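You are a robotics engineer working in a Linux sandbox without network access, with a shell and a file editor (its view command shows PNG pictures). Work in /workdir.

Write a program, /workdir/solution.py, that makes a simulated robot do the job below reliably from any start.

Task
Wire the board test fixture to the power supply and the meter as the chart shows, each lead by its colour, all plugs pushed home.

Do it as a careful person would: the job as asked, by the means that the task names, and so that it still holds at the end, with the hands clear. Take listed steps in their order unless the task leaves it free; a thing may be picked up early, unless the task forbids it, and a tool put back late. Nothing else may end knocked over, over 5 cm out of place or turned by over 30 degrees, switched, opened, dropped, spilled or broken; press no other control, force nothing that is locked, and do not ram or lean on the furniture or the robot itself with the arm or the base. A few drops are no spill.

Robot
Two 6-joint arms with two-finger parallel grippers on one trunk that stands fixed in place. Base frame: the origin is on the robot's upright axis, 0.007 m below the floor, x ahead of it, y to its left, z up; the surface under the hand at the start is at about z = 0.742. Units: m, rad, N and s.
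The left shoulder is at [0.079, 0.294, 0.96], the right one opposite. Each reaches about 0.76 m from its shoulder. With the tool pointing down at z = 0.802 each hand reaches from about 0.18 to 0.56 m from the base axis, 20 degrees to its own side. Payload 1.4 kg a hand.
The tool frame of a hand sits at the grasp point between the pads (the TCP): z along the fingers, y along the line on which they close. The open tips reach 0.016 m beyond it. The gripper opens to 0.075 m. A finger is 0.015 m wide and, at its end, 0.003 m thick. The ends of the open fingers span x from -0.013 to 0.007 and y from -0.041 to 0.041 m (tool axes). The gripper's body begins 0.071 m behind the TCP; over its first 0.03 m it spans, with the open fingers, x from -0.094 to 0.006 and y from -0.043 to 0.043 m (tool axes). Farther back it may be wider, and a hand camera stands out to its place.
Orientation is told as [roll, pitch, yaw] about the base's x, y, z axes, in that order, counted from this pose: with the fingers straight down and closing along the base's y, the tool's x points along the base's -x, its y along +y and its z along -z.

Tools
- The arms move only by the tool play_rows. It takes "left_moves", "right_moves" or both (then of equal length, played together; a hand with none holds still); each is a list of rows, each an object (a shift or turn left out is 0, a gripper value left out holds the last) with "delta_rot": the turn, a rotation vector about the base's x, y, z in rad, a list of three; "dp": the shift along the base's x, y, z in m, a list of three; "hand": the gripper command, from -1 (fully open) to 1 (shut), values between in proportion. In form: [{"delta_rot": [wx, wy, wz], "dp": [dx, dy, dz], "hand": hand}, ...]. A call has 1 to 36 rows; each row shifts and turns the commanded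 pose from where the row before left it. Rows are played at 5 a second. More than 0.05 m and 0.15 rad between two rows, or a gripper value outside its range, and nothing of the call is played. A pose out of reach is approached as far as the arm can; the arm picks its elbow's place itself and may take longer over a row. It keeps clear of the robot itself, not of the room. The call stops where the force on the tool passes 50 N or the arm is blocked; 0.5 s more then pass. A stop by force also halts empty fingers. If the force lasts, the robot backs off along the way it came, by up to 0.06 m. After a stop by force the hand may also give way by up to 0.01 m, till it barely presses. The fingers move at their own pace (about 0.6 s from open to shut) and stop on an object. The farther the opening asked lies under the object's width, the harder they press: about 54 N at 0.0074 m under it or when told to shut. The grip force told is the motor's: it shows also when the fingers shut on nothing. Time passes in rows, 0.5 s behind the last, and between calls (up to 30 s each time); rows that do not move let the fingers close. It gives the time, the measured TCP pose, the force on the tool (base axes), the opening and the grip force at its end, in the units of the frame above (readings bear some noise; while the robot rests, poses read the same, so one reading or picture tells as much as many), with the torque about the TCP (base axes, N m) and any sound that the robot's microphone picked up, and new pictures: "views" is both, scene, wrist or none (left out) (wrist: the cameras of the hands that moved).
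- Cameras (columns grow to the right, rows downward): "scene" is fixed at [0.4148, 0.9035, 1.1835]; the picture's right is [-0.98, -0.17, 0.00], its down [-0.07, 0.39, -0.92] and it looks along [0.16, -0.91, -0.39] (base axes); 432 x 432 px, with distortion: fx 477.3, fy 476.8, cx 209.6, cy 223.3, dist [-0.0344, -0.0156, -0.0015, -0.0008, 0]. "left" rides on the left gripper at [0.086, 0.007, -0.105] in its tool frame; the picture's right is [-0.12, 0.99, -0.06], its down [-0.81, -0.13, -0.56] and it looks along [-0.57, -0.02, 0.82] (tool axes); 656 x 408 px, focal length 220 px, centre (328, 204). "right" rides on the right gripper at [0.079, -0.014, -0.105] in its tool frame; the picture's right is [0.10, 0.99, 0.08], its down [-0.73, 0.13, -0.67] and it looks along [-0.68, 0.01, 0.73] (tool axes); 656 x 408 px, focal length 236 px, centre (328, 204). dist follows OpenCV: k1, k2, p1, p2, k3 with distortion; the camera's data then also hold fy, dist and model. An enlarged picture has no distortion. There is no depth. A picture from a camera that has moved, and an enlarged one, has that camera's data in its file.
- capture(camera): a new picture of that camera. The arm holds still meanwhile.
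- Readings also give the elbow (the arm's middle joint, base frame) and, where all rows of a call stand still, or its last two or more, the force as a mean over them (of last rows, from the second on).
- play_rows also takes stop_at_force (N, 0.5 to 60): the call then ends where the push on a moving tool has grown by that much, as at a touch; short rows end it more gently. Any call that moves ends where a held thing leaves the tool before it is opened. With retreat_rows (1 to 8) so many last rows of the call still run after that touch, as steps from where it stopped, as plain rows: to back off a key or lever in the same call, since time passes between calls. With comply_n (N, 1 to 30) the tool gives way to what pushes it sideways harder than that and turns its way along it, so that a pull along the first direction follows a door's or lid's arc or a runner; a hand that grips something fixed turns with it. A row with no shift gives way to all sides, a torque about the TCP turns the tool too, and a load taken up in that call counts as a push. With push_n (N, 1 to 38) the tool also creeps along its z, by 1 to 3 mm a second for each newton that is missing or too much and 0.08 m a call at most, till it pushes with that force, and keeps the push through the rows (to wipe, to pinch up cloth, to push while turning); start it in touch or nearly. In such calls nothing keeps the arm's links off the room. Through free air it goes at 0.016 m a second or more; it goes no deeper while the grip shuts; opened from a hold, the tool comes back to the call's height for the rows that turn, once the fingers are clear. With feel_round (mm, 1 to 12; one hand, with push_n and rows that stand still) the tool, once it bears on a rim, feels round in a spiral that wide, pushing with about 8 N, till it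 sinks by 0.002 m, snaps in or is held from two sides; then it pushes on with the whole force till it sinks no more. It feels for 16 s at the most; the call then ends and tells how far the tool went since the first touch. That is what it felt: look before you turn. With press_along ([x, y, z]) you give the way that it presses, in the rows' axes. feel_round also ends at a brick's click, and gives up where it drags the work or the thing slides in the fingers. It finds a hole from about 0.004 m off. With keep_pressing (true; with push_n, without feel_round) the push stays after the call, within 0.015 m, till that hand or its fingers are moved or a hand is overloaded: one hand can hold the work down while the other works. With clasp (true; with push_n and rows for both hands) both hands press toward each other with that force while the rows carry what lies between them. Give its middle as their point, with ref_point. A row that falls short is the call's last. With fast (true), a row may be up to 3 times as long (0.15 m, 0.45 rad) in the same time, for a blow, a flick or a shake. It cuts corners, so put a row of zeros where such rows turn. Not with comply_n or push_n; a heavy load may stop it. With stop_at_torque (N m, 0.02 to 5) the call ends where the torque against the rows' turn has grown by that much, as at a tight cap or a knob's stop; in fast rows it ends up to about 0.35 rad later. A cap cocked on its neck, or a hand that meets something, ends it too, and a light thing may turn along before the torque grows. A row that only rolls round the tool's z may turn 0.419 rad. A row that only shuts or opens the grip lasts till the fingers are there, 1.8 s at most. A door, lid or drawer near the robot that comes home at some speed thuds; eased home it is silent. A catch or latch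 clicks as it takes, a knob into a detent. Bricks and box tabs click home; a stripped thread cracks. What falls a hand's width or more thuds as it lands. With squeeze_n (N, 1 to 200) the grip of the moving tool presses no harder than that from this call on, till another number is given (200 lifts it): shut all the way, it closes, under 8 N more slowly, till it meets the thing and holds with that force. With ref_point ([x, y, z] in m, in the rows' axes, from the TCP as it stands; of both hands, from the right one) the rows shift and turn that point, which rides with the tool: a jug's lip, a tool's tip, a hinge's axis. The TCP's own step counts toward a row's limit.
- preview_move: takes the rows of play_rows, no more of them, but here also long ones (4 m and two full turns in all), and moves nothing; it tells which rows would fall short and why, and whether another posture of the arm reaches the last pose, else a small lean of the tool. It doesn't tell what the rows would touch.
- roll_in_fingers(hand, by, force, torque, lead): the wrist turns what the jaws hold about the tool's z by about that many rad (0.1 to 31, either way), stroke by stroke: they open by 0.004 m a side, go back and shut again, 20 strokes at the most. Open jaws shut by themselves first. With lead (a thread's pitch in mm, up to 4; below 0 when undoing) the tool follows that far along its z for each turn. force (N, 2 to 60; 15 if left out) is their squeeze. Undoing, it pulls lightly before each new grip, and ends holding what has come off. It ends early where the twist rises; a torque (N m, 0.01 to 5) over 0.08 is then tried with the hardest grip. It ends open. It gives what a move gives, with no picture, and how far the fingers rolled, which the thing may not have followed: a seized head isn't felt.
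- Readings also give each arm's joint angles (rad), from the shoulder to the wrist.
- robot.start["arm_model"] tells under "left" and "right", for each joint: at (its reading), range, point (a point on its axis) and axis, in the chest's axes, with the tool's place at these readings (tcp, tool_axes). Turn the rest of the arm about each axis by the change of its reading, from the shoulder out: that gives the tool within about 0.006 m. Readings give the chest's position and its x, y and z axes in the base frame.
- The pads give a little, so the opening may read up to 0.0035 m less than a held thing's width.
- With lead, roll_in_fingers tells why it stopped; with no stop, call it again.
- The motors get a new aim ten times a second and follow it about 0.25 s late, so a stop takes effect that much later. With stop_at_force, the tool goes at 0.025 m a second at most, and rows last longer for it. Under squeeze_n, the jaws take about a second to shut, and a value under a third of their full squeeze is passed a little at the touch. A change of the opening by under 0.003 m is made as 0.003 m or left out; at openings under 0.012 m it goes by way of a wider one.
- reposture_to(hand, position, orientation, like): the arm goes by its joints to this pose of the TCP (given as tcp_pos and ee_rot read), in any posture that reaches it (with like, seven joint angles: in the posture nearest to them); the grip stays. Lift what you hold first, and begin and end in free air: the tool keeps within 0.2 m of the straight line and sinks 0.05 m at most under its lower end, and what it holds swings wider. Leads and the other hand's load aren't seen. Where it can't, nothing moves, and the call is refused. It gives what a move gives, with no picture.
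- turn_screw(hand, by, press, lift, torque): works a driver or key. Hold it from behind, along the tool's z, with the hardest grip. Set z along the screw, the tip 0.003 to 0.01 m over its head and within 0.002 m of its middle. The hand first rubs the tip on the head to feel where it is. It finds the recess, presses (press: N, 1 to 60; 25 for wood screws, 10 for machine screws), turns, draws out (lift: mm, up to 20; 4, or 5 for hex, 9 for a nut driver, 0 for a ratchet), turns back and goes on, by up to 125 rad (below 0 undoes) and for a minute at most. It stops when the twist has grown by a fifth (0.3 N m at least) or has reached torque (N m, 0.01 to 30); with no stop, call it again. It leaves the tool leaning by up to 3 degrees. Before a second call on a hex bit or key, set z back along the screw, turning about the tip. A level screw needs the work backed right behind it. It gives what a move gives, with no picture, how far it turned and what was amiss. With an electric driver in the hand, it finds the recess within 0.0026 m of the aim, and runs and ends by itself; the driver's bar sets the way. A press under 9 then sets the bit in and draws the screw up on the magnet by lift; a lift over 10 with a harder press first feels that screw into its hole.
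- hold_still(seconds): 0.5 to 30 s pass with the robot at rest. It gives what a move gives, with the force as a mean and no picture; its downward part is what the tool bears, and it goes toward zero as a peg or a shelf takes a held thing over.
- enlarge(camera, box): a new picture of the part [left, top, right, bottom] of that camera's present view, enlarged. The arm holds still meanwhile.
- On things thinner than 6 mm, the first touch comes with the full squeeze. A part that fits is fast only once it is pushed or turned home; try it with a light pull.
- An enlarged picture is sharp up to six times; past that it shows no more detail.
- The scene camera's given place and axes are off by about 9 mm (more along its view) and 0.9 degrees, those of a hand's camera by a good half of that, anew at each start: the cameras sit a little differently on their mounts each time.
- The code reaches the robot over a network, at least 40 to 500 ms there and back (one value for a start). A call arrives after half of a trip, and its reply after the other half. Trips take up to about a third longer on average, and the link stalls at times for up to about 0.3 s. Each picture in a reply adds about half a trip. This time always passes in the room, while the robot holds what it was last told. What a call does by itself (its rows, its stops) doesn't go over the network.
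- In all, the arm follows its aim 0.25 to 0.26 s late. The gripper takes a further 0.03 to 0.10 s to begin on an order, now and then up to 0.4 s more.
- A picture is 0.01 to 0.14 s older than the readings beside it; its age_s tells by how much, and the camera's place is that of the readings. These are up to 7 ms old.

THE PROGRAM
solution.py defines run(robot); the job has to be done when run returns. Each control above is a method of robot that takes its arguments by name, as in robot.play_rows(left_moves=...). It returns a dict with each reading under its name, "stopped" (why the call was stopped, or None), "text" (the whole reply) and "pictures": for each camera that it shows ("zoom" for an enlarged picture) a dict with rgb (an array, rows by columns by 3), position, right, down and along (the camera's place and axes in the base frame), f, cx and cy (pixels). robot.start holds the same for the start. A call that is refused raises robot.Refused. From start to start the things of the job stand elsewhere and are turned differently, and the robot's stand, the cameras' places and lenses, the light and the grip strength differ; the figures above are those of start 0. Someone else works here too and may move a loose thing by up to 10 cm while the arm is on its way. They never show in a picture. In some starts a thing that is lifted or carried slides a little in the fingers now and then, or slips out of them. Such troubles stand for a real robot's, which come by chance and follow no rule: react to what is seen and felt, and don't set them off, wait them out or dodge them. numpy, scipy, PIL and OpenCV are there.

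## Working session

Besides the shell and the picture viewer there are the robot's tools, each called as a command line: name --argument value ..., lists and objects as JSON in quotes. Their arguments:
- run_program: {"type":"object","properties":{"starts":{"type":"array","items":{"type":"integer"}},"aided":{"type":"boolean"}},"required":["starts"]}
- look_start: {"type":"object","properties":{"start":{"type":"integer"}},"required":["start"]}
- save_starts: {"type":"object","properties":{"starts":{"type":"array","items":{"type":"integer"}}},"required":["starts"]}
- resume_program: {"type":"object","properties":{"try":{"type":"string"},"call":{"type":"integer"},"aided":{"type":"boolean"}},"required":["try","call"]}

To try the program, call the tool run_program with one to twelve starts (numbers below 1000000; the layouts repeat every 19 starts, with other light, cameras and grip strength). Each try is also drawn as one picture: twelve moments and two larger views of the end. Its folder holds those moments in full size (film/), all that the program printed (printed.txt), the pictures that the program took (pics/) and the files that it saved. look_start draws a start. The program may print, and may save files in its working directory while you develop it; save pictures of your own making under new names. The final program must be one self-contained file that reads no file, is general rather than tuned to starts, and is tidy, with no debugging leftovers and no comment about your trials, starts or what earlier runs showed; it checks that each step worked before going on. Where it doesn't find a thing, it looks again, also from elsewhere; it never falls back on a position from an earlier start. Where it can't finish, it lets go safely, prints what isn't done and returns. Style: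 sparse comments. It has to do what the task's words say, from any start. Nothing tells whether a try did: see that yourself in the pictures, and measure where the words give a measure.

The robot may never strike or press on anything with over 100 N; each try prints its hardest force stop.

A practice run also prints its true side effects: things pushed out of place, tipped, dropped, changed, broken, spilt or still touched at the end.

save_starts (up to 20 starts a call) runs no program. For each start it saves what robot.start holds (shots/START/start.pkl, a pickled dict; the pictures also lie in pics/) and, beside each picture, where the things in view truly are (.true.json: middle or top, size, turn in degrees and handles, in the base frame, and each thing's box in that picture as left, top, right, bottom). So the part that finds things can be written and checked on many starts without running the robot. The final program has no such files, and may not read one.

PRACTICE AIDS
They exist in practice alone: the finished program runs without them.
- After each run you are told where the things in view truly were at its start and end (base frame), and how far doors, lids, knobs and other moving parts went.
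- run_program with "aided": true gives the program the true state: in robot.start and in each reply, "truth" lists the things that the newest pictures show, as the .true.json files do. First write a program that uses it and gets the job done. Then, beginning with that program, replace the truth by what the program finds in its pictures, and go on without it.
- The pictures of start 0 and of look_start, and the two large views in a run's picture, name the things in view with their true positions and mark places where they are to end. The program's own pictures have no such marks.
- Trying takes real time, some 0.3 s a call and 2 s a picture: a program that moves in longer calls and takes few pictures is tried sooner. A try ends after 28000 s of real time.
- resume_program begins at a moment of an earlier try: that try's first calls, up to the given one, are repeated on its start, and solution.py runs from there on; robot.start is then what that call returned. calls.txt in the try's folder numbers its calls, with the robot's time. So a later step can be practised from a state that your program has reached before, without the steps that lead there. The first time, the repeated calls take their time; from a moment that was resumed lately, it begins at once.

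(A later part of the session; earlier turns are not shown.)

```bash
cd /workdir; cat src/80_plan.py src/85_hands.py
```

```text
# ---------------------------------------------------------------- choosing grips

PAD = np.array([(x, z) for z in range(-10, 17) for x in np.linspace(z - 21, 6, 20)]) * MM
# How far behind the front face a grip's cover ends: two hands fit on the body with a gap between them.
COVER = {"front": 9.5 * MM, "rear": 13.5 * MM}
OTHER_END = {"front": "rear", "rear": "front"}
ROLLS = np.arange(4) * 90 * DEG
STANDOFF = 50 * MM
GAPE = 18 * MM


def hold_for(end, angle, roll, cover=None, depth=None):
    """A plug's pose in the tool's frame, its axis turned by the angle from the fingers' toward the camera."""
    along, across = np.array([np.sin(angle), np.cos(angle)]), np.array([np.cos(angle), -np.sin(angle)])
    w = PAD @ across
    middle = 10 * MM * across[1] if depth is None else w.min() + depth if angle > 0 else w.max() - depth
    band = PAD[abs(w - middle) < 7 * MM] @ along
    x, z = along * ((band.max() if end == "rear" else band.min()) + (cover or COVER[end])) + across * middle
    return pose(ry(angle) @ rz(roll), (x, 0, z))


def cover_of(arm):
    x, y, z = apply(inverse(arm.hold), np.insert(PAD, 1, arm.hold[1, 3], axis=1)).T
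    band = z[np.hypot(x, y) < np.hypot(x, y).min() + 7 * MM]
    return -(band.max() if arm.end == "rear" else band.min())


def contact(plug, hold):
    """The area of a pad that lies on the plug's body, in square mm."""
    x, y, z = np.moveaxis(apply(inverse(hold), np.insert(PAD, 1, 0, axis=1)), -1, 0)
    breadth = plug.size[:2].sum() - span(plug, hold)
    on = (np.hypot(x, y) < breadth / 2 - MM) & (z < -MM) & (z > MM - plug.size[2])
    return on @ (27 - PAD[:, 1] / MM) / 20


def span(plug, hold):
    """The plug's size between the pads."""
    return plug.size[int(abs(hold[1, 1]) > abs(hold[1, 0]))]


def fingertips(tools, opening):
    return apply(tools, [(x * MM, y * (opening + 5 * MM), 16 * MM) for x in (-5, 6) for y in (-0.5, 0.5)])


def backed(hold, end, distance):
    """Where the plug is in the tool's frame when the open hand has drawn back from it and from its cord."""
    way = UP + hold[:3, 2] * (1 if end == "rear" else -1)
    return shifted(hold, distance * unit([1, 0, 0.6] if end == "rear" and hold[2, 2] > 0.7 else way))


def raised(tool, height):
    return shifted(tool, height * unit(2 * UP - tool[:3, 2]))


def squared(hold):
    """The hold once the pads have centred the plug and rolled it flat against them."""
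    roll = np.round(np.arctan2(hold[1, 0], hold[1, 1]) / ROLLS[1]) * ROLLS[1]
    return pose(ry(np.arctan2(hold[0, 2], hold[2, 2])) @ rz(roll), hold[:3, 3] * [1, 0, 1])


def wound_up(arm, q, hold):
    """The postures that the arm is told to take as it pushes a plug in."""
    return q + np.outer([0, 8, 16, 24, 32], arm.winding(q, hold[:3, 3]))


def insertion(rig, arm, plug, hold):
    """The cost and the pose in its socket of the best way to push a plug in with this hold, or None."""
    home = plug.T if plug.standing else rig.bench.seat(plug)
    seats = home @ pose(rz(np.arange(0, 360, 360 if plug.standing else 10 if plug.kind == "banana" else 180) * DEG))
    tools = seats @ inverse(hold)
    low, high = arm.solve(np.array([tools, shifted(tools, 0.04 * UP)]))
    ease = np.minimum(arm.ease(low), arm.ease(high))
    eyes = apply(tools, arm.mount[:3, 3])
    costs = (0.08 / np.clip(ease, 0.01, 0.4) + 0.2 * unit(eyes - home[:3, 3]) @ rig.bench.seat(plug)[:3, 1]
             + 0.3 * abs(low[:, 4] - np.pi / 2) + 0.5 * rig.space.hides(home[:3, 3] + 2 * MM * UP, eyes))
    for i in sorted(np.flatnonzero(ease > 0.06), key=lambda i: costs[i]):
        wound = wound_up(arm, low[i], hold)
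        strain = length((wound[-1] - low[i])[3:])
        if (strain < 0.5 and arm.ease(wound).min() > 0.03 and arm.leeway(wound).min() > 4 * MM
                and rig.fits(arm, low[i], span(plug, hold) + 8 * MM) and rig.room(arm, high[i], 0.02) > 8 * MM):
            return costs[i] + strain + 9 * strain ** 2, seats[i]
    return None


def sweep(arm, plug, hold, end):
    """A hand's balls in the plug's frame as it opens and draws back, the wider the farther they are from the plug."""
    balls = np.array([carried(inverse(backed(hold, end, back * STANDOFF)), arm.hand(span(plug, hold) + wider * GAPE, True))
                      for back, wider in ((0, 0), (0, 1), (0.25, 1), (0.6, 1), (1, 1))])
    balls[..., 3] += 0.07 * np.maximum(length(balls[..., :3] + 0.01 * UP) - 0.02, 0)
    return balls


def compatible(a, b):
    return all(min(apart(a[0], j), apart(i, b[0])) > MM for i, j in zip(a, b))


def rear_grips(rig, arm, plug):
    """Cost, angle and roll of the grips with which an arm can push a plug in."""
    return [(way[0], angle, roll + half) for angle in np.array([6, 14, 22, 30, 38]) * DEG for roll in ROLLS[:2]
            for way in [insertion(rig, arm, plug, hold_for("rear", angle, roll))] if way for half in (0, np.pi)]


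def front_grips(rig, arm, plug):
    """Cost, angle and roll of the grips from which an arm can pass a plug on to be pushed in."""
    kinds = ((0.6, 100), (0.6, 135), (0.55, 180), (0.5, -160), (0.5, -135), (0.55, -105))
    return [(cost + plan[0], angle * DEG, roll + half) for cost, angle in kinds for roll in ROLLS[:2]
            for plan in [meeting(rig, arm, plug, hold_for("front", angle * DEG, roll), "rear")] if plan for half in (0, np.pi)]


def meeting(rig, giver, plug, given, end, cover=None, rounds=3):
    """How the other hand can take that end of a plug: the grip's cost, both postures and the hold, or None."""
    taker, random, loops = rig.other(giver), rig.random, rig.bench.loops()
    giving = sweep(giver, plug, given, OTHER_END[end])
    grips = [(cost, hold, backed(hold, end, STANDOFF)) for cost, angle, roll in plug.grips[taker, end]
             for hold in [hold_for(end, angle, roll, cover)] if compatible(giving, sweep(taker, plug, hold, end))]
    if not grips:
        return None
    grip_costs, holds, waits = map(np.array, zip(*grips))
    goal = rig.bench.seat(plug)[:2, 3]
    way = (plug.mate.T[:2, 3] - 0.15 * rig.bench.row()[:2, 1] if plug.mate.standing else plug.T[:2, 3]) - goal
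    near = np.r_[goal + way * min(0.9, 0.24 / (length(way) + MM)), rig.bench.z + 0.11 + 0.07 * plug.mate.standing]

    def rough_costs(poses, kinds):
        places, tools = poses[:, :3, 3], poses @ inverse(holds)[kinds]
        q = np.array([giver.joints(poses @ inverse(given)), taker.joints(tools)])
        ease, q = np.array([giver.ease(q[0]), taker.ease(q[1])]), np.nan_to_num(q)
        effort = 0.1 / np.clip(ease, 0.05, 0.6) - 10 * np.minimum(ease, 0) + 0.15 * np.maximum(Arm.loads(q)[..., 0] - 12, 0)
        from_above = unit(apply(tools, taker.mount[:3, 3]) - places)[:, 2]
        return (8 * length(places - near) + 0.15 * length(q[0] - giver.q) + 0.4 * np.maximum(-poses[:, 2, 2], 0)
                + 2.5 * grip_costs[kinds] - 0.4 * from_above + effort.sum(axis=0))

    def postures(poses, kinds):
        return (giver.solve(poses @ inverse(np.array([[given], [backed(given, OTHER_END[end], STANDOFF)]]))),
                taker.solve(poses @ inverse(np.array([holds[kinds], waits[kinds]]))))

    def lack_of_room(poses, kinds):
        (a, b), places = postures(poses, kinds), poses[:, :3, 3]
        spare = [plug.slack(poses), rig.bench.inside(places) - 0.07, rig.space.distance(places) - 0.05,
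                 apart(carried(poses, plug.balls), loops) - 0.01]
        for arm, q, others in ((giver, a, taker.links(np.nan_to_num(b[0]))), (taker, b, giver.links(np.nan_to_num(a[0])))):
            spare += [*0.1 * (arm.ease(q) - 0.14), *rig.room(arm, np.nan_to_num(q), 0.03, others=others) - ROOM,
                      *apart(arm.balls(np.nan_to_num(q)), loops)]
        return np.maximum(np.negative(spare), 0).sum(axis=0)

    count, draw = 3000 * rounds, random.uniform
    places = np.c_[near[:2] + random.normal(0, 0.11, (count, 2)), rig.bench.z + draw(0.07, 0.28, count)]
    R = attitude(heading(places - giver.shoulder) + draw(-2.4, 2.4, count), draw(-1.4, 1.7, count), draw(-1.4, 1.4, count))
    poses = pose(R @ given[:3, :3], places)
    poses = np.repeat(poses[(giver.ease(giver.joints(poses @ inverse(given))) > 0.1) & (plug.slack(poses) > 0)], 6, axis=0)
    kinds, best = random.integers(len(grips), size=len(poses)), []
    for i in range(rounds if len(poses) else 0):
        costs = rough_costs(poses, kinds)
        chosen = np.argsort(costs + random.normal(0, 0.5, len(costs)))[:80]
        lack = lack_of_room(poses[chosen], kinds[chosen])
        best += zip(costs[chosen] + 40 * lack + 0.5 * (lack > 0), lack, poses[chosen], kinds[chosen])
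        best.sort(key=lambda option: option[0])
        poses, kinds = (np.repeat(column, 80, axis=0) for column in list(zip(*best[:12]))[2:])
        twists = Rotation.from_rotvec(random.normal(0, 0.18, (len(poses), 3))).as_matrix()
        poses = pose(twists @ poses[:, :3, :3], poses[:, :3, 3] + random.normal(0, 0.02, (len(poses), 3)))
        kinds = np.where(random.random(len(kinds)) < 0.6, kinds, random.integers(len(grips), size=len(kinds)))
    for _, lack, T, kind in best:
        if not lack:
            a, b = postures(T[None], [kind])
            return grip_costs[kind] + 2 * length(T[:3, 3] - near), a[0, 0], b[1, 0], holds[kind]
    return None


def litter(bench, plug, views):
    """Points beside a lying plug at which the views show something else."""
    middle, taken, free = apply(plug.T, MIDDLE), False, False
    for view in views:
        own = plug.fit([view], plug.T, spreads(2, 1))[0]
        view.T = shifted(view.T, middle - apply(own, MIDDLE))
        points, bare, maps = colour_maps(bench, view, middle, 0.036, 1.5 * MM)
        bare &= ~screened(view.eye, points, carried(plug.T, plug.balls * [1, 1, 1, 1.35]))
        taken |= bare & (sum(maps.values()) > 0.5)
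        free |= bare & (sum(maps.values()) < 0.3)
    return points[taken & ~free]


def hindrance(rig, arm, plug, tools):
    """The cost of grips whose camera is hidden from the plug, that crowd the leads in place, or that have been tried."""
    eyes, loops = apply(tools, arm.mount[:3, 3]), rig.bench.loops()
    costs = -12 * np.minimum(apart(carried(tools, arm.hand(0)[:21]), loops), 0)
    for point in apply(plug.T, ENDS):
        costs += 0.8 * rig.space.hides(point, eyes - 0.015 * UP) + 0.2 * screened(point, eyes, loops * [1, 1, 1, 0.5])
    for tool in plug.approaches:
        costs += 0.7 * np.exp(-(length(eyes - apply(tool, arm.mount[:3, 3])) / 0.07) ** 2)
    return costs


def ways_to_grip(rig, plug, things, skew):
    """Cost, arm, end, hold and opening of grips on a lying plug, with the hand turned off square by the skew."""
    ground = min(rig.bench.ground(apply(plug.T, MIDDLE)), apply(plug.T, plug.parts[0])[:, 2].min())
    for end, roll, lean in itertools.product(COVER, ROLLS, np.arange(-24, 25, 12) * DEG):
        depth = plug.size[int(abs(np.sin(roll)) > 0.5)] / 2
        holds = np.array([hold_for(end, a, roll, None, depth if abs(np.sin(a)) > 0.7 else None)
                          for a in np.arange(-175, 180, 10) * DEG])
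        pivot, width = pose(p=apply(plug.T, -(5 if end == "front" else 20) * MM * UP)), span(plug, holds[0])
        tools = pivot @ pose(rz(skew)) @ inverse(pivot) @ plug.T @ inverse(holds @ pose(rz(lean)))
        holds, tools = holds[tools[:, 2, 2] < -0.5], tools[tools[:, 2, 2] < -0.5]
        slight = np.array([max(1 - contact(plug, hold) / (12 * (depth / MM - 1)), 0) for hold in holds])
        for arm, (gape, narrow) in itertools.product(rig.arms, ((16 * MM, 0), (10 * MM, 0.2), (6 * MM, 0.5))) if len(holds) else ():
            opening = width + gape + 0.015 * abs(skew)
            lift = np.maximum(ground - fingertips(tools, opening)[..., 2].min(axis=1) - MM, 0)
            x, y, z = np.moveaxis(apply(inverse(tools), things), -1, 0)
            crowd = ((x < 8 * MM) & (x > z - 23 * MM) & (abs(y) < opening / 2 + 4 * MM)).sum(axis=1)
            ease = arm.ease(arm.joints(tools))
            costs = (narrow + 0.3 * np.sqrt(crowd) + 1.5 * abs(lean) + 5 * abs(skew) + 200 * lift + 5 * slight ** 2
                     + 0.06 / np.clip(ease, 0.01, 0.4) + 1.5 * (1 + tools[:, 2, 2]) + hindrance(rig, arm, plug, tools))
            for i in np.flatnonzero((ease > 0.06) & (lift < 3 * MM) & (slight < 0.6)):
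                yield costs[i], arm, end, inverse(shifted(tools[i], lift[i] * UP)) @ plug.T, opening


def choose_grip(rig, plug, views, whim):
    """The arm, end, hold and opening with which to pick a plug up; whim is how much chance has a say."""
    things, dead_end = litter(rig.bench, plug, views), 5.0
    options = [option for skew in (0, 10, -10, 22, -22) for option in ways_to_grip(rig, plug, things, skew * DEG)]
    onward = {(rig.other(arm), OTHER_END[end]): min(grips, default=[dead_end])[0] for (arm, end), grips in plug.grips.items()}
    hopes = [cost + onward[arm, end] + rig.random.normal(0, whim) for cost, arm, end, _, _ in options]
    best, least, tried = None, np.inf, set()
    for i in np.argsort(hopes):
        _, arm, end, hold, opening = options[i]
        if hopes[i] > least - 0.1 or len(tried) > 14:
            break
        key, tool = (arm, end, (squared(hold)[:3, :3].round(1) + 0).tobytes()), plug.T @ inverse(hold)
        if key in tried or rig.space.clearance(carried(tool, arm.hand(opening)[:21])) < 0:
            continue
        q = arm.solve(np.array([raised(tool, height) for height in (4 * MM, 0.04)]))
        if arm.ease(q).min() > 0.06 and rig.fits(arm, q[0], opening) and rig.room(arm, q[1], opening) > 4 * MM:
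            tried.add(key)
            plan = meeting(rig, arm, plug, squared(hold), OTHER_END[end])
            total = hopes[i] - onward[arm, end] + (plan[0] if plan else dead_end)
            if total < least:
                best, least = options[i][1:], total
    if best is None:
        raise Trouble("no hand can get at the plug")
    return best
# ---------------------------------------------------------------- picking up and handing over

def gripping(arm, plug, hold):
    return -2.8 * MM < arm.opening - span(plug, hold) < 0.8 * MM


def shift_between(A, B):
    """How far the plug's ends lie apart in two poses."""
    return length(apply(A, ENDS) - apply(B, ENDS)).max()


def refit(view, plug, T, spread, tool, trust=0.0):
    """A held plug's pose, allowing that it may have slid or swung between the fingers of that tool.

    One picture tells its distance poorly, so that may change only as much as it moves across the picture, plus the trust.
    """
    slides = [pose(p=slide * MM * UP) for slide in (0, -6, 6)]
    _, best, score = best_fit([view], [(plug, T @ slide, 0.04 * bool(i)) for i, slide in enumerate(slides)], spread)
    if score < 0.5:
        pivot = tool @ pose(p=0.01 * UP)
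        guesses = [(plug, pivot @ pose(ry(swing)) @ inverse(pivot) @ T, 0.15 * abs(swing)) for swing in np.arange(-60, 61, 15) * DEG]
        guesses += [(plug, shifted(T, aside), 0.05) for aside in ring(3 * spread[:3].min(), 0)[::6] @ view.T[:3, :3].T]
        _, moved, _ = best_fit([view], guesses, 1.5 * spread)
        _, moved, better = best_fit([view], [(plug, moved @ slide, 0) for slide in slides], spread)
        if better > max(score + 0.15, 0.5) + 0.15 * length(gap(T, moved)[3:]):
            best, score = moved, better
    ray, moves = unit(T[:3, 3] - view.eye), apply(best, ENDS) - apply(T, ENDS)
    farther, limit = (moves @ ray).mean(), 0.7 * length(np.cross(moves, ray)).mean() + trust
    return shifted(best, ray * (np.clip(farther, -limit, limit) - farther)) if score > 0.3 else T


def inspect(rig, arm):
    """See how the plug sits in the fingers."""
    if not gripping(arm, arm.plug, arm.hold):
        raise Trouble("the plug has slipped out of the fingers")
    T, closing = arm.tool @ arm.hold, abs(arm.hold[1, :3])
    T = refit(close_up(rig, arm, T), arm.plug, T, spreads(2.5 - 1.7 * closing, 1.2 + 5 * closing), arm.tool)
    arm.hold = inverse(arm.tool) @ T


def grasp(rig, plug, arm, end, hold, opening):
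    def look_again(doubt):
        upright = abs(plug.T[2, :3])
        spread = spreads(doubt * (1 - 0.7 * upright), 1 + 2 * upright)
        views = [close_up(rig, arm, plug.T)]
        _, T, score = best_fit(views, [(plug, plug.T, 0)], spread)
        if score < 0.6:
            guesses = [(plug, shifted(plug.T, aside), 0.08) for aside in ring(3 * doubt * MM, 0)[::4]]
            _, T, score = best_fit(views, guesses + [(plug, T, 0)], spread)
        if score < 0.4:
            raise Trouble("the plug is no longer where it was")
        plug.T = T
        return T @ inverse(hold)

    tool = plug.T @ inverse(hold)
    plug.approaches.append(tool)
    above = arm.solve(raised(tool, 0.04))
    rig.make_way(rig.other(arm), arm.balls(above))
    rig.travel(arm, above, opening)
    rig.glide(arm, raised(tool, 0.018), 2)
    tool = look_again(3)
    ground = apply(plug.T, plug.parts[0])[:, 2].min()
    # Touching the table with the fingertips gives the deepest grip, and the plug's true height.
    touch = fingertips(tool, opening)[:, 2].min() < ground + 1.5 * MM and ground < rig.bench.ground(plug.T[:3, 3]) + 3 * MM
    rig.glide(arm, shifted(tool, -2.5 * MM * touch * UP), pace=0.1)
    plug.T = shifted(plug.T, touch * np.clip((arm.tool - tool)[2, 3], -2 * MM, 2 * MM) * UP)
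    tool = look_again(1.5)
    if length((tool - arm.tool)[:3, 3] @ tool[:3, :3] * [1, 0.5, 1]) > 1.3 * MM:
        rig.settle(arm, shifted(tool, 2 * MM * touch * UP), 0.01 * UP, MM, 4)
        rig.glide(arm, shifted(tool, -MM * touch * UP), 0.6)
    rig.grip(arm, 0)
    say("grip", arm.opening)
    if not gripping(arm, plug, hold):
        raise Trouble("the fingers did not close on the plug")
    arm.plug, arm.hold, arm.end = plug, squared(hold), end


def hoist(rig, arm):
    """Lift a lead high over its other end, so that its cord can't catch on a corner."""
    plug, count, draw = arm.plug, 3000, rig.random.uniform
    anchor, here = plug.mate.T[:3, 3], (arm.tool @ arm.hold)[:3, 3]
    best = unit(UP - 0.6 * rig.bench.row()[:3, 1] + 0.4 * unit(here - anchor))
    ways = unit(best + rig.random.normal(0, 0.25, (count, 3)))
    R = attitude(heading(anchor - arm.shoulder) + draw(-2.4, 2.4, count), draw(-1.2, 1.4, count), draw(-1.2, 1.2, count))
    q = arm.joints(pose(R @ arm.hold[:3, :3], anchor + ways * (LEAD - 0.025)) @ inverse(arm.hold))
    q = q[np.argsort(0.15 * length(q - arm.q) - 3 * ways @ best)]
    q = q[arm.ease(q) > 0.12][:60]
    with contextlib.suppress(Trouble):
        for goal in q[rig.room(arm, q) > ROOM + 5 * MM][:1] if len(q) else ():
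            rig.make_way(rig.other(arm), arm.balls(goal))
            rig.travel(arm, goal)


def hand_over(rig, giver):
    """The other hand takes the plug by its free end."""
    taker, plug, end = rig.other(giver), giver.plug, OTHER_END[giver.end]
    for _ in range(3):
        cover = cover_of(giver) + COVER[end] - COVER[giver.end]
        cover = min(cover, COVER[end]) if end == "front" else max(cover, COVER[end])
        plan, planned = abs(cover - COVER[end]) < 5 * MM and meeting(rig, giver, plug, giver.hold, end, cover, 9), giver.hold
        if not plan:
            raise Trouble("the other hand can't take the plug")
        _, offer, wait, hold = plan
        rig.make_way(taker, giver.balls(offer))
        rig.travel(giver, offer)
        rig.glide(giver, giver.true_tool(offer))
        rig.travel(taker, wait, span(plug, hold) + GAPE)
        inspect(rig, giver)
        if shift_between(planned, giver.hold) < 3 * MM:
            break
    T = giver.tool @ giver.hold
    with contextlib.suppress(Trouble):
        for back, shake, doubt in ((22 * MM, 2, 3), (0, 1.3, 1.5)):
            rig.glide(taker, T @ inverse(backed(hold, end, back)), shake)
            T = refit(close_up(rig, taker, T), plug, T, spreads(doubt, doubt), giver.tool, 0.2 * doubt * MM)
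        if shift_between(taker.tool @ hold, T) > 1.2 * MM:
            rig.settle(taker, T @ inverse(hold), 0.01 * UP, 1.3 * MM, 5)
        if shift_between(taker.tool @ hold, T) < 5 * MM:
            rig.grip(taker, 0)
    say("take", taker.opening)
    taker.hold, taker.end = hold, end
    keeper = taker if gripping(taker, plug, hold) else giver
    leaver = rig.other(keeper)
    keeper.plug, leaver.plug = plug, None
    rig.grip(leaver, span(plug, leaver.hold) + GAPE)
    with contextlib.suppress(Trouble):
        rig.glide(leaver, leaver.tool @ leaver.hold @ inverse(backed(leaver.hold, leaver.end, STANDOFF)), 0, 0.25)
    inspect(rig, keeper)


def lay_down(rig, arm):
    """Put the held plug on a free part of the table."""
    bench, plug, count, draw = rig.bench, arm.plug, 4000, rig.random.uniform
    here = arm.tool[:3, 3]
    places = np.c_[here[:2] + rig.random.normal(0, 0.12, (count, 2)), np.full(count, bench.z + 0.012)]
    tools = pose(attitude(heading(places - arm.shoulder) + draw(-1.5, 1.5, count), draw(-0.5, 0.7, count)), places)
    low = np.vstack([apply(arm.hold, np.vstack(plug.parts)[::5]), np.insert(PAD[-20:], 1, 0, axis=1)])
    tools[:, 2, 3] += bench.z + 2 * MM - apply(tools, low)[..., 2].min(axis=1)
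    free = np.min([rig.space.distance(places, floor=False), bench.inside(places) - 0.03, places[:, 0] - 0.22], axis=0)
    for other in bench.plugs:
        if other is not plug:
            free = np.minimum(free, length(places - other.T[:3, 3]) + 0.02)
    ease = arm.ease(arm.joints(tools))
    toward = ((tools @ arm.hold)[:, :3, 2] * unit(arm.shoulder - places)).sum(axis=1)
    costs = length(places - here) - 8 * np.minimum(free, 0.07) - 0.2 * np.minimum(ease, 0.4) - 0.05 * toward
    for i in np.argsort(costs):
        if free[i] > 0.02 and ease[i] > 0.12 and plug.slack(tools[i]) > 0.02:
            q = arm.solve(np.array([raised(tools[i], height) for height in (0, 0.04)]))
            if arm.ease(q).min() > 0.08 and rig.fits(arm, q[0], 0.03) and rig.room(arm, q[1], 0.03) > 0.01:
                rig.make_way(rig.other(arm), arm.balls(q[1]))
                rig.travel(arm, q[1])
                rig.glide(arm, tools[i])
                return


def let_go(rig):
    """Lay down what is held, open both hands and draw them back."""
    for arm in sorted(rig.arms, key=lambda arm: bool(arm.plug)):
        if arm.plug:
            if arm.opening > 2 * MM and not arm.plug.standing:
                with contextlib.suppress(Trouble):
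                    lay_down(rig, arm)
            arm.plug.T, arm.plug = arm.tool @ arm.hold, None
        if rig.reply[arm.side + "_grip_force"] > 3:
            rig.grip(arm, max(arm.opening + 0.01, IDLE))
        with contextlib.suppress(Trouble):
            if rig.room(arm, arm.q, others=rig.obstacles(arm)) < 0.01:
                rig.withdraw(arm, 0.07)
```

```bash
cd /workdir; cat src/88_insert.py src/95_run.py
```

```text
# ---------------------------------------------------------------- plugging in

FLEX = 0.12 * MM
PUSHES = (7, 12, 17, 21, 25, 30, 35, 39)


def socket_view(rig, arm, plug):
    """A picture of the plug's socket. Where the print round it shows, the picture's pose is corrected by that."""
    panel, place = rig.bench.panels[plug.socket[0]], rig.bench.seat(plug)[:3, 3]
    view = rig.look(arm, place + 0.012 * UP, length(place - arm.true_camera(arm.q)[:3, 3]) / 0.06)
    clarity, _, pixel = register(view, panel, panel.frame(rig.bench), place, 0.012)
    view.anchored = clarity > CLEAR
    say("socket", (pixel - view.project(place)) * length(place - view.eye) / view.f, arm.side, round(clarity, 1))
    if view.anchored:
        ray = view.rays(pixel)
        view.T = pose(view.T[:3, :3], place - ray * ((place - view.eye) @ ray))
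    return view


def unmoved(rig, view, plug):
    """Whether a view shows the plug's instrument in its place. If it does not, the instrument is looked for."""
    bench, panel = rig.bench, rig.bench.panels[plug.socket[0]]
    place, socket = panel.place, panel.sockets[plug.socket[1]]
    if bench.follow(view, panel, socket):
        return panel.place is place
    for attempt in range(3):
        middle = apply(panel.frame(bench), [0, 0, 0.02])
        arm = min(rig.arms, key=lambda arm: length(arm.shoulder - middle) + bool(arm.plug))
        slant = unit(UP + rig.random.normal(0, 0.2 * attempt, 3))
        if rig.face(arm, middle + ring(0.07, 0), (0.24, 0.45), lambda directions, q: directions @ slant, 0.6):
            if bench.follow(rig.look(arm), panel, socket):
                break
    return False


def triangulate(rig, arm, home, whim):
    """Measure a plug over its socket with both cameras. Returns its pose, or None if neither shows the socket."""
    def liking(directions, q):
        alike = (directions @ unit(eyes - home[:3, 3]).T).max(axis=1)
        return rig.random.normal(0, whim, len(q)) - np.maximum(alike - 0.4, 0) - abs(directions[:, 2] - 0.6)

    plug, helper = arm.plug, rig.other(arm)
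    points = home[:3, 3] + np.vstack([np.outer(np.linspace(5 * MM, plug.metal + 0.014, 12), UP), ring(0.02, 8 * MM)[::3]])
    own = socket_view(rig, arm, plug)
    tool, eyes = own.T @ inverse(arm.true_mount()), [own.eye]
    guess, ray = tool @ arm.hold, unit(home[:3, 3] - own.eye)
    guesses = [(plug, shifted(guess, ray * farther), 4 * abs(farther)) for farther in np.arange(-10, 11, 5) * MM]
    found, proof = guess if own.anchored else None, 0.25
    while len(eyes) < 4 and proof < 0.45 and rig.face(helper, points, (0.2, 0.45), liking, 0.85):
        view = socket_view(rig, helper, plug)
        eyes.append(view.eye)
        if view.anchored:
            T = best_fit([view, own], guesses, spreads(1.5, 2.5), [0.2 * MM, 0.2 * MM if own.anchored else 3 * MM])[1]
            score = best_fit([view], [(plug, T, 0)], spreads(0.2, 0.3))[2]
            if score > proof:
                found, proof = T, score
    rig.make_way(helper, arm.balls(wound_up(arm, arm.q, arm.hold)).reshape(-1, 4), 0.03)
    if own.anchored:
        arm.hold = inverse(tool) @ found
    return found


def line_up(rig, arm, whim):
    """Bring the plug just over its socket. Returns its pose when home and now, or None if it needs another grip."""
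    plug = arm.plug
    for _ in range(4):
        way, planned = insertion(rig, arm, plug, arm.hold), arm.hold
        if way is None:
            return None
        home = way[1]
        q = arm.solve(shifted(home, np.outer([0.1, 0.085, 0.07, 0.055, 0.04], UP)) @ inverse(arm.hold))
        above = next((q for q in q if arm.ease(q) > 0.06 and rig.room(arm, q) > 0.012), q[-1])
        rig.make_way(rig.other(arm), arm.balls(np.array([above, q[-1]])).reshape(-1, 4))
        rig.travel(arm, above)
        inspect(rig, arm)
        if unmoved(rig, rig.look(arm, home[:3, 3], 2.2), plug) and shift_between(planned, arm.hold) < 4 * MM:
            rig.glide(arm, shifted(home, (plug.metal + 8 * MM) * UP) @ inverse(arm.hold), 2, 0.25)
            T = triangulate(rig, arm, home, whim)
            if T is not None:
                return home, T
    raise Trouble("could not line the plug up")


def stir(rig, arm, home, hold):
    """Circle the tip just over the panel, to move any cord off the socket."""
    tool = shifted(home, (arm.plug.metal + MM) * UP) @ inverse(hold)
    rig.glide(arm, tool)
    radii = np.minimum(np.arange(1, 31) * 0.7 * MM, 14 * MM)
    path = arm.solve(shifted(tool, rz(np.arange(30) * 35 * DEG)[..., 0] * radii[:, None]))
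    path = path[(arm.ease(path) > 0.03) & (arm.leeway(np.nan_to_num(path)) > 4 * MM)]
    rig.play(arm, arm.trembling(np.vstack([path, arm.solve(tool)])))


def poise(rig, arm, home, hold):
    """Steer the tip to the very mouth of the socket. Returns the hold as seen there, and the aim's offset."""
    plug = arm.plug
    hover = shifted(home, (plug.metal + 2 * MM) * UP)
    rig.glide(arm, hover @ inverse(hold))
    view = socket_view(rig, arm, plug)
    if view.anchored:
        guess = view.T @ inverse(arm.true_mount()) @ arm.hold
        _, T, score = best_fit([view], [(plug, guess, 0)], spreads(0.4, 0.6))
        hold = inverse(arm.tool) @ (T if score > 0.25 else guess)
    return hold, rig.settle(arm, hover @ inverse(hold), apply(hold, plug.metal * UP), 0.4 * MM, 12)


def push(rig, arm, home, hold, offset):
    """Push the plug down, harder and harder until it snaps in. Returns how far from home it then seems to be."""
    plug, tip = arm.plug, apply(hold, arm.plug.metal * UP)

    def depth():
        return apply(inverse(home) @ arm.tool, tip)[2]

    def astray():
        return length(apply(inverse(home) @ arm.tool, tip)[:2])

    def press(depths, forces):
        """The joints' aims are wound up so that the force goes straight down."""
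        q = arm.solve(shifted(home, offset + np.outer(plug.metal - depths, UP)) @ inverse(hold)) + np.zeros((len(forces), 1))
        if not np.isfinite(q).all():
            raise Trouble(f"out of the {arm.side} arm's reach")
        rig.play(arm, arm.trembling(q + np.outer(forces, arm.winding(q[0], tip)), np.r_[np.ones(len(q) - 1), 0]))

    say("hover", apply(inverse(home) @ arm.tool, tip), offset)
    if astray() > 1.5 * MM:
        return plug.metal
    plug.standing, reached, force = True, depth(), 3
    try:
        press(np.maximum(np.array([-1, 0, 1, 1, 1, 1]) * MM, reached), [0, 0, 1, 2, 3, 3])
        for force in PUSHES:
            press(min(depth() + MM, plug.metal + FLEX * force), [force - 2] + [force] * 4)
            say(force, apply(inverse(home) @ arm.tool, tip), arm.force)
            reached = min(depth() - FLEX * force, plug.metal - 0.1 * MM)
            barred = force > (15 if plug.kind == "banana" else 24) and reached < 1.5 * MM
            if "snap" in rig.heard or barred or astray() > (1.5 + 0.27 * force) * MM:
                break
    except Trouble:
        force = 0 if rig.reply["stopped"] else max(force - 5, 0)
    snapped = "snap" in rig.heard
    press(np.linspace(depth(), reached, 6), force * np.linspace(0.9, 0, 6) ** 2)
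    if snapped or "snap" in rig.heard:
        return 0.0
    hold = hold @ inverse(arm.hold)
    inspect(rig, arm)
    tip = apply(hold @ arm.hold, plug.metal * UP)
    say("after", apply(inverse(home) @ arm.tool, tip))
    return plug.metal if astray() > 4 * MM else max(plug.metal - depth(), 0.1 * MM)


def drive_home(rig, arm, home, hold, offset):
    """Push a plug in and let go of it if it stands in its socket. Else lift it off again and return False."""
    plug = arm.plug
    proud = push(rig, arm, home, hold, offset)
    plug.standing = proud < 0.45 * plug.metal
    if plug.standing:
        plug.T, plug.home, arm.plug = shifted(home, proud * UP), proud == 0, None
        rig.grip(arm, span(plug, arm.hold) + 0.012)
        rig.withdraw(arm, 0.09)
        rig.bench.furnish()
    else:
        rig.glide(arm, shifted(home, (plug.metal + 0.01) * UP) @ inverse(hold), 0, 0.06)
    return plug.standing


def insert(rig, arm):
    """Plug in what the arm holds and let go of it. False if it takes another grip."""
    for attempt in range(4):
        lined = arm.end == "rear" and arm.hold[2, 2] > 0.6 and 4 * MM < cover_of(arm) < 20 * MM and line_up(rig, arm, 0.1 * attempt)
        if not lined:
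            return False
        home, hold = lined[0], inverse(arm.tool) @ lined[1]
        if attempt % 2:
            stir(rig, arm, home, hold)
        home = shifted(home, np.r_[rig.random.normal(0, 0.3 * MM * (attempt > 1), 2), 0])
        if drive_home(rig, arm, home, *poise(rig, arm, home, hold)):
            return True
        if attempt == 1 and arm.plug.mate.standing:
            hoist(rig, arm)
    return False


def examine(rig, plug):
    """Look whether a plug still stands in its socket, and whether it is home."""
    heights, blanks = [], 0
    for attempt in range(7):
        seat = rig.bench.seat(plug)
        home = pose(rz(heading(plug.T[:3, 1]) - np.pi / 2) @ DOWN, seat[:3, 3])
        points = home[:3, 3] + np.vstack([ring(0.011, 8 * MM)[::2], ring(0.011, 0.02)[::2]])
        slant = unit(UP - rz(2.4 * attempt) @ seat[:3, 1])
        for arm in sorted(rig.arms, key=lambda arm: length(arm.shoulder - home[:3, 3] - 0.1 * slant)):
            if rig.face(arm, points, (0.19, 0.3), lambda directions, q: directions @ slant, 0.7):
                break
        else:
            continue
        view = socket_view(rig, arm, plug)
        spread, play = spreads(np.array([0.2, 0.2, 2]), np.array([1, 1, 8])), [0.2 * MM if view.anchored else 2 * MM]
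        guesses = [shifted(home, rise * plug.metal * UP) for rise in (0, 0.3, 0.6)]
        guesses += [home @ pose(rz(roll * DEG)) for roll in (-30, 30) if plug.kind == "banana"]
        T, shown = max((plug.fit([view], guess, spread, play) for guess in guesses),
                       key=lambda fit: fit[1][0] - 8 * abs(fit[0] - home)[2, 3])
        note("examine", plug, [view], home, T, shown)
        if shown[0] * plug.purity(view, T) > 0.42:
            heights.append((T - home)[2, 3])
            plug.T = shifted(home, min(heights) * UP)
        elif view.anchored:
            blanks += 1
        else:
            unmoved(rig, rig.look(arm), plug)
        if min(heights, default=1) < MM or len(heights) > 2 or blanks > 3:
            break
    if heights or blanks > 2:
        plug.standing, plug.home = bool(heights), min(heights, default=1) < MM
    rig.bench.furnish()


def push_again(rig, plug, whim):
    """Take hold of a plug that stands proud in its socket, and push it home."""
    holds = [hold_for("rear", angle * DEG, roll) for angle in (8, 18, 28) for roll in ROLLS]
    ways = [(way[0] + rig.random.normal(0, whim), arm, hold) for arm in rig.arms for hold in holds
            for way in [insertion(rig, arm, plug, hold)] if way]
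    if not ways:
        raise Trouble("no hand can get at the plug")
    _, arm, hold = min(ways, key=lambda way: way[0])
    grasp(rig, plug, arm, "rear", hold, span(plug, hold) + 0.014)
    home = pose(plug.T[:3, :3], rig.bench.seat(plug)[:3, 3])
    hold = inverse(arm.tool) @ shifted(home, (plug.T - home)[2, 3] * UP)
    drive_home(rig, arm, home, hold, np.zeros(3))
# ---------------------------------------------------------------- the job

def pick_up(rig, plug, whim):
    plug.grips = {(arm, "rear"): rear_grips(rig, arm, plug) for arm in rig.arms}
    if not any(plug.grips.values()):
        raise Trouble("its socket is out of reach")
    views = find(rig, plug, whim > 0)
    reach = length((rig.bench.seat(plug) - plug.mate.T)[:3, 3] + 0.1 * UP)
    plug.tether = LEAD if plug.mate.standing else max(LEAD, reach + 0.02)
    plug.grips.update({(arm, "front"): front_grips(rig, arm, plug) for arm in rig.arms})
    arm, *grip = choose_grip(rig, plug, views, whim)
    grasp(rig, plug, arm, *grip)
    rig.withdraw(arm)
    inspect(rig, arm)
    if plug.mate.standing:
        hoist(rig, arm)


def plug_in(rig):
    """Pass the held plug between the hands until one has it from behind, and plug it in."""
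    holders = []
    for _ in range(8):
        arm = next((arm for arm in rig.arms if arm.plug), None)
        arm and stage(rig, arm)
        if arm is None or insert(rig, arm):
            return
        holders.append(arm)
        if holders[-3:] == [arm] * 3:
            hoist(rig, arm)
        hand_over(rig, arm)
    raise Trouble("the plug did not go in")


def list_plugs(rig, wiring):
    """The plugs in the order of work: the leads nearest the instruments first, each to its nearer socket first."""
    bench = rig.bench
    leads = [[Plug(colour, socket, bench.scale) for socket in sockets] for colour, sockets in wiring.items()]
    for a, b in leads:
        a.mate, b.mate = b, a
    glimpse(rig, [a for a, _ in leads])
    for lead in leads:
        lead.sort(key=lambda plug: length((bench.seat(plug) - plug.T)[:3, 3]))
    leads.sort(key=lambda lead: (lead[0].kind == "banana", abs(apply(inverse(bench.row()), lead[0].T[:3, 3])[0])))
    return [plug for lead in leads for plug in lead]


def work_on(rig, plug, whim):
    """One try at bringing a plug home."""
    stage(rig, plug)
    try:
        let_go(rig)
        if plug.standing:
            examine(rig, plug)
        if not plug.home:
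            (push_again if plug.standing else pick_up)(rig, plug, whim)
            plug_in(rig)
    except Trouble as trouble:
        print(f"{plug}: {trouble}")


def wire(rig):
    plugs = rig.bench.plugs
    for turn_number in range(3):
        for plug, attempt in itertools.product(plugs, range(4)):
            if not plug.home:
                work_on(rig, plug, 0.12 * (attempt + turn_number))
        let_go(rig)
        for plug in sorted(plugs, key=lambda plug: plug.T[1, 3]):
            if plug.standing:
                examine(rig, plug)
        if all(plug.home for plug in plugs):
            return


def park(rig):
    with contextlib.suppress(Trouble):
        let_go(rig)
    for arm in rig.arms * 2:
        with contextlib.suppress(Trouble):
            if length(arm.q - arm.rest) > 0.2:
                rig.travel(arm, arm.rest)


def run(robot):
    rig = Rig(robot)
    try:
        rig.bench.plugs = list_plugs(rig, survey(rig))
        wire(rig)
    except Trouble as trouble:
        print(f"Stopped: {trouble}")
    park(rig)
    undone = [str(plug) for plug in rig.bench.plugs if not plug.home] if rig.bench.plugs else ["all leads"]
    print("Not done: " + "; ".join(undone) if undone else "All plugs are home.")
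```

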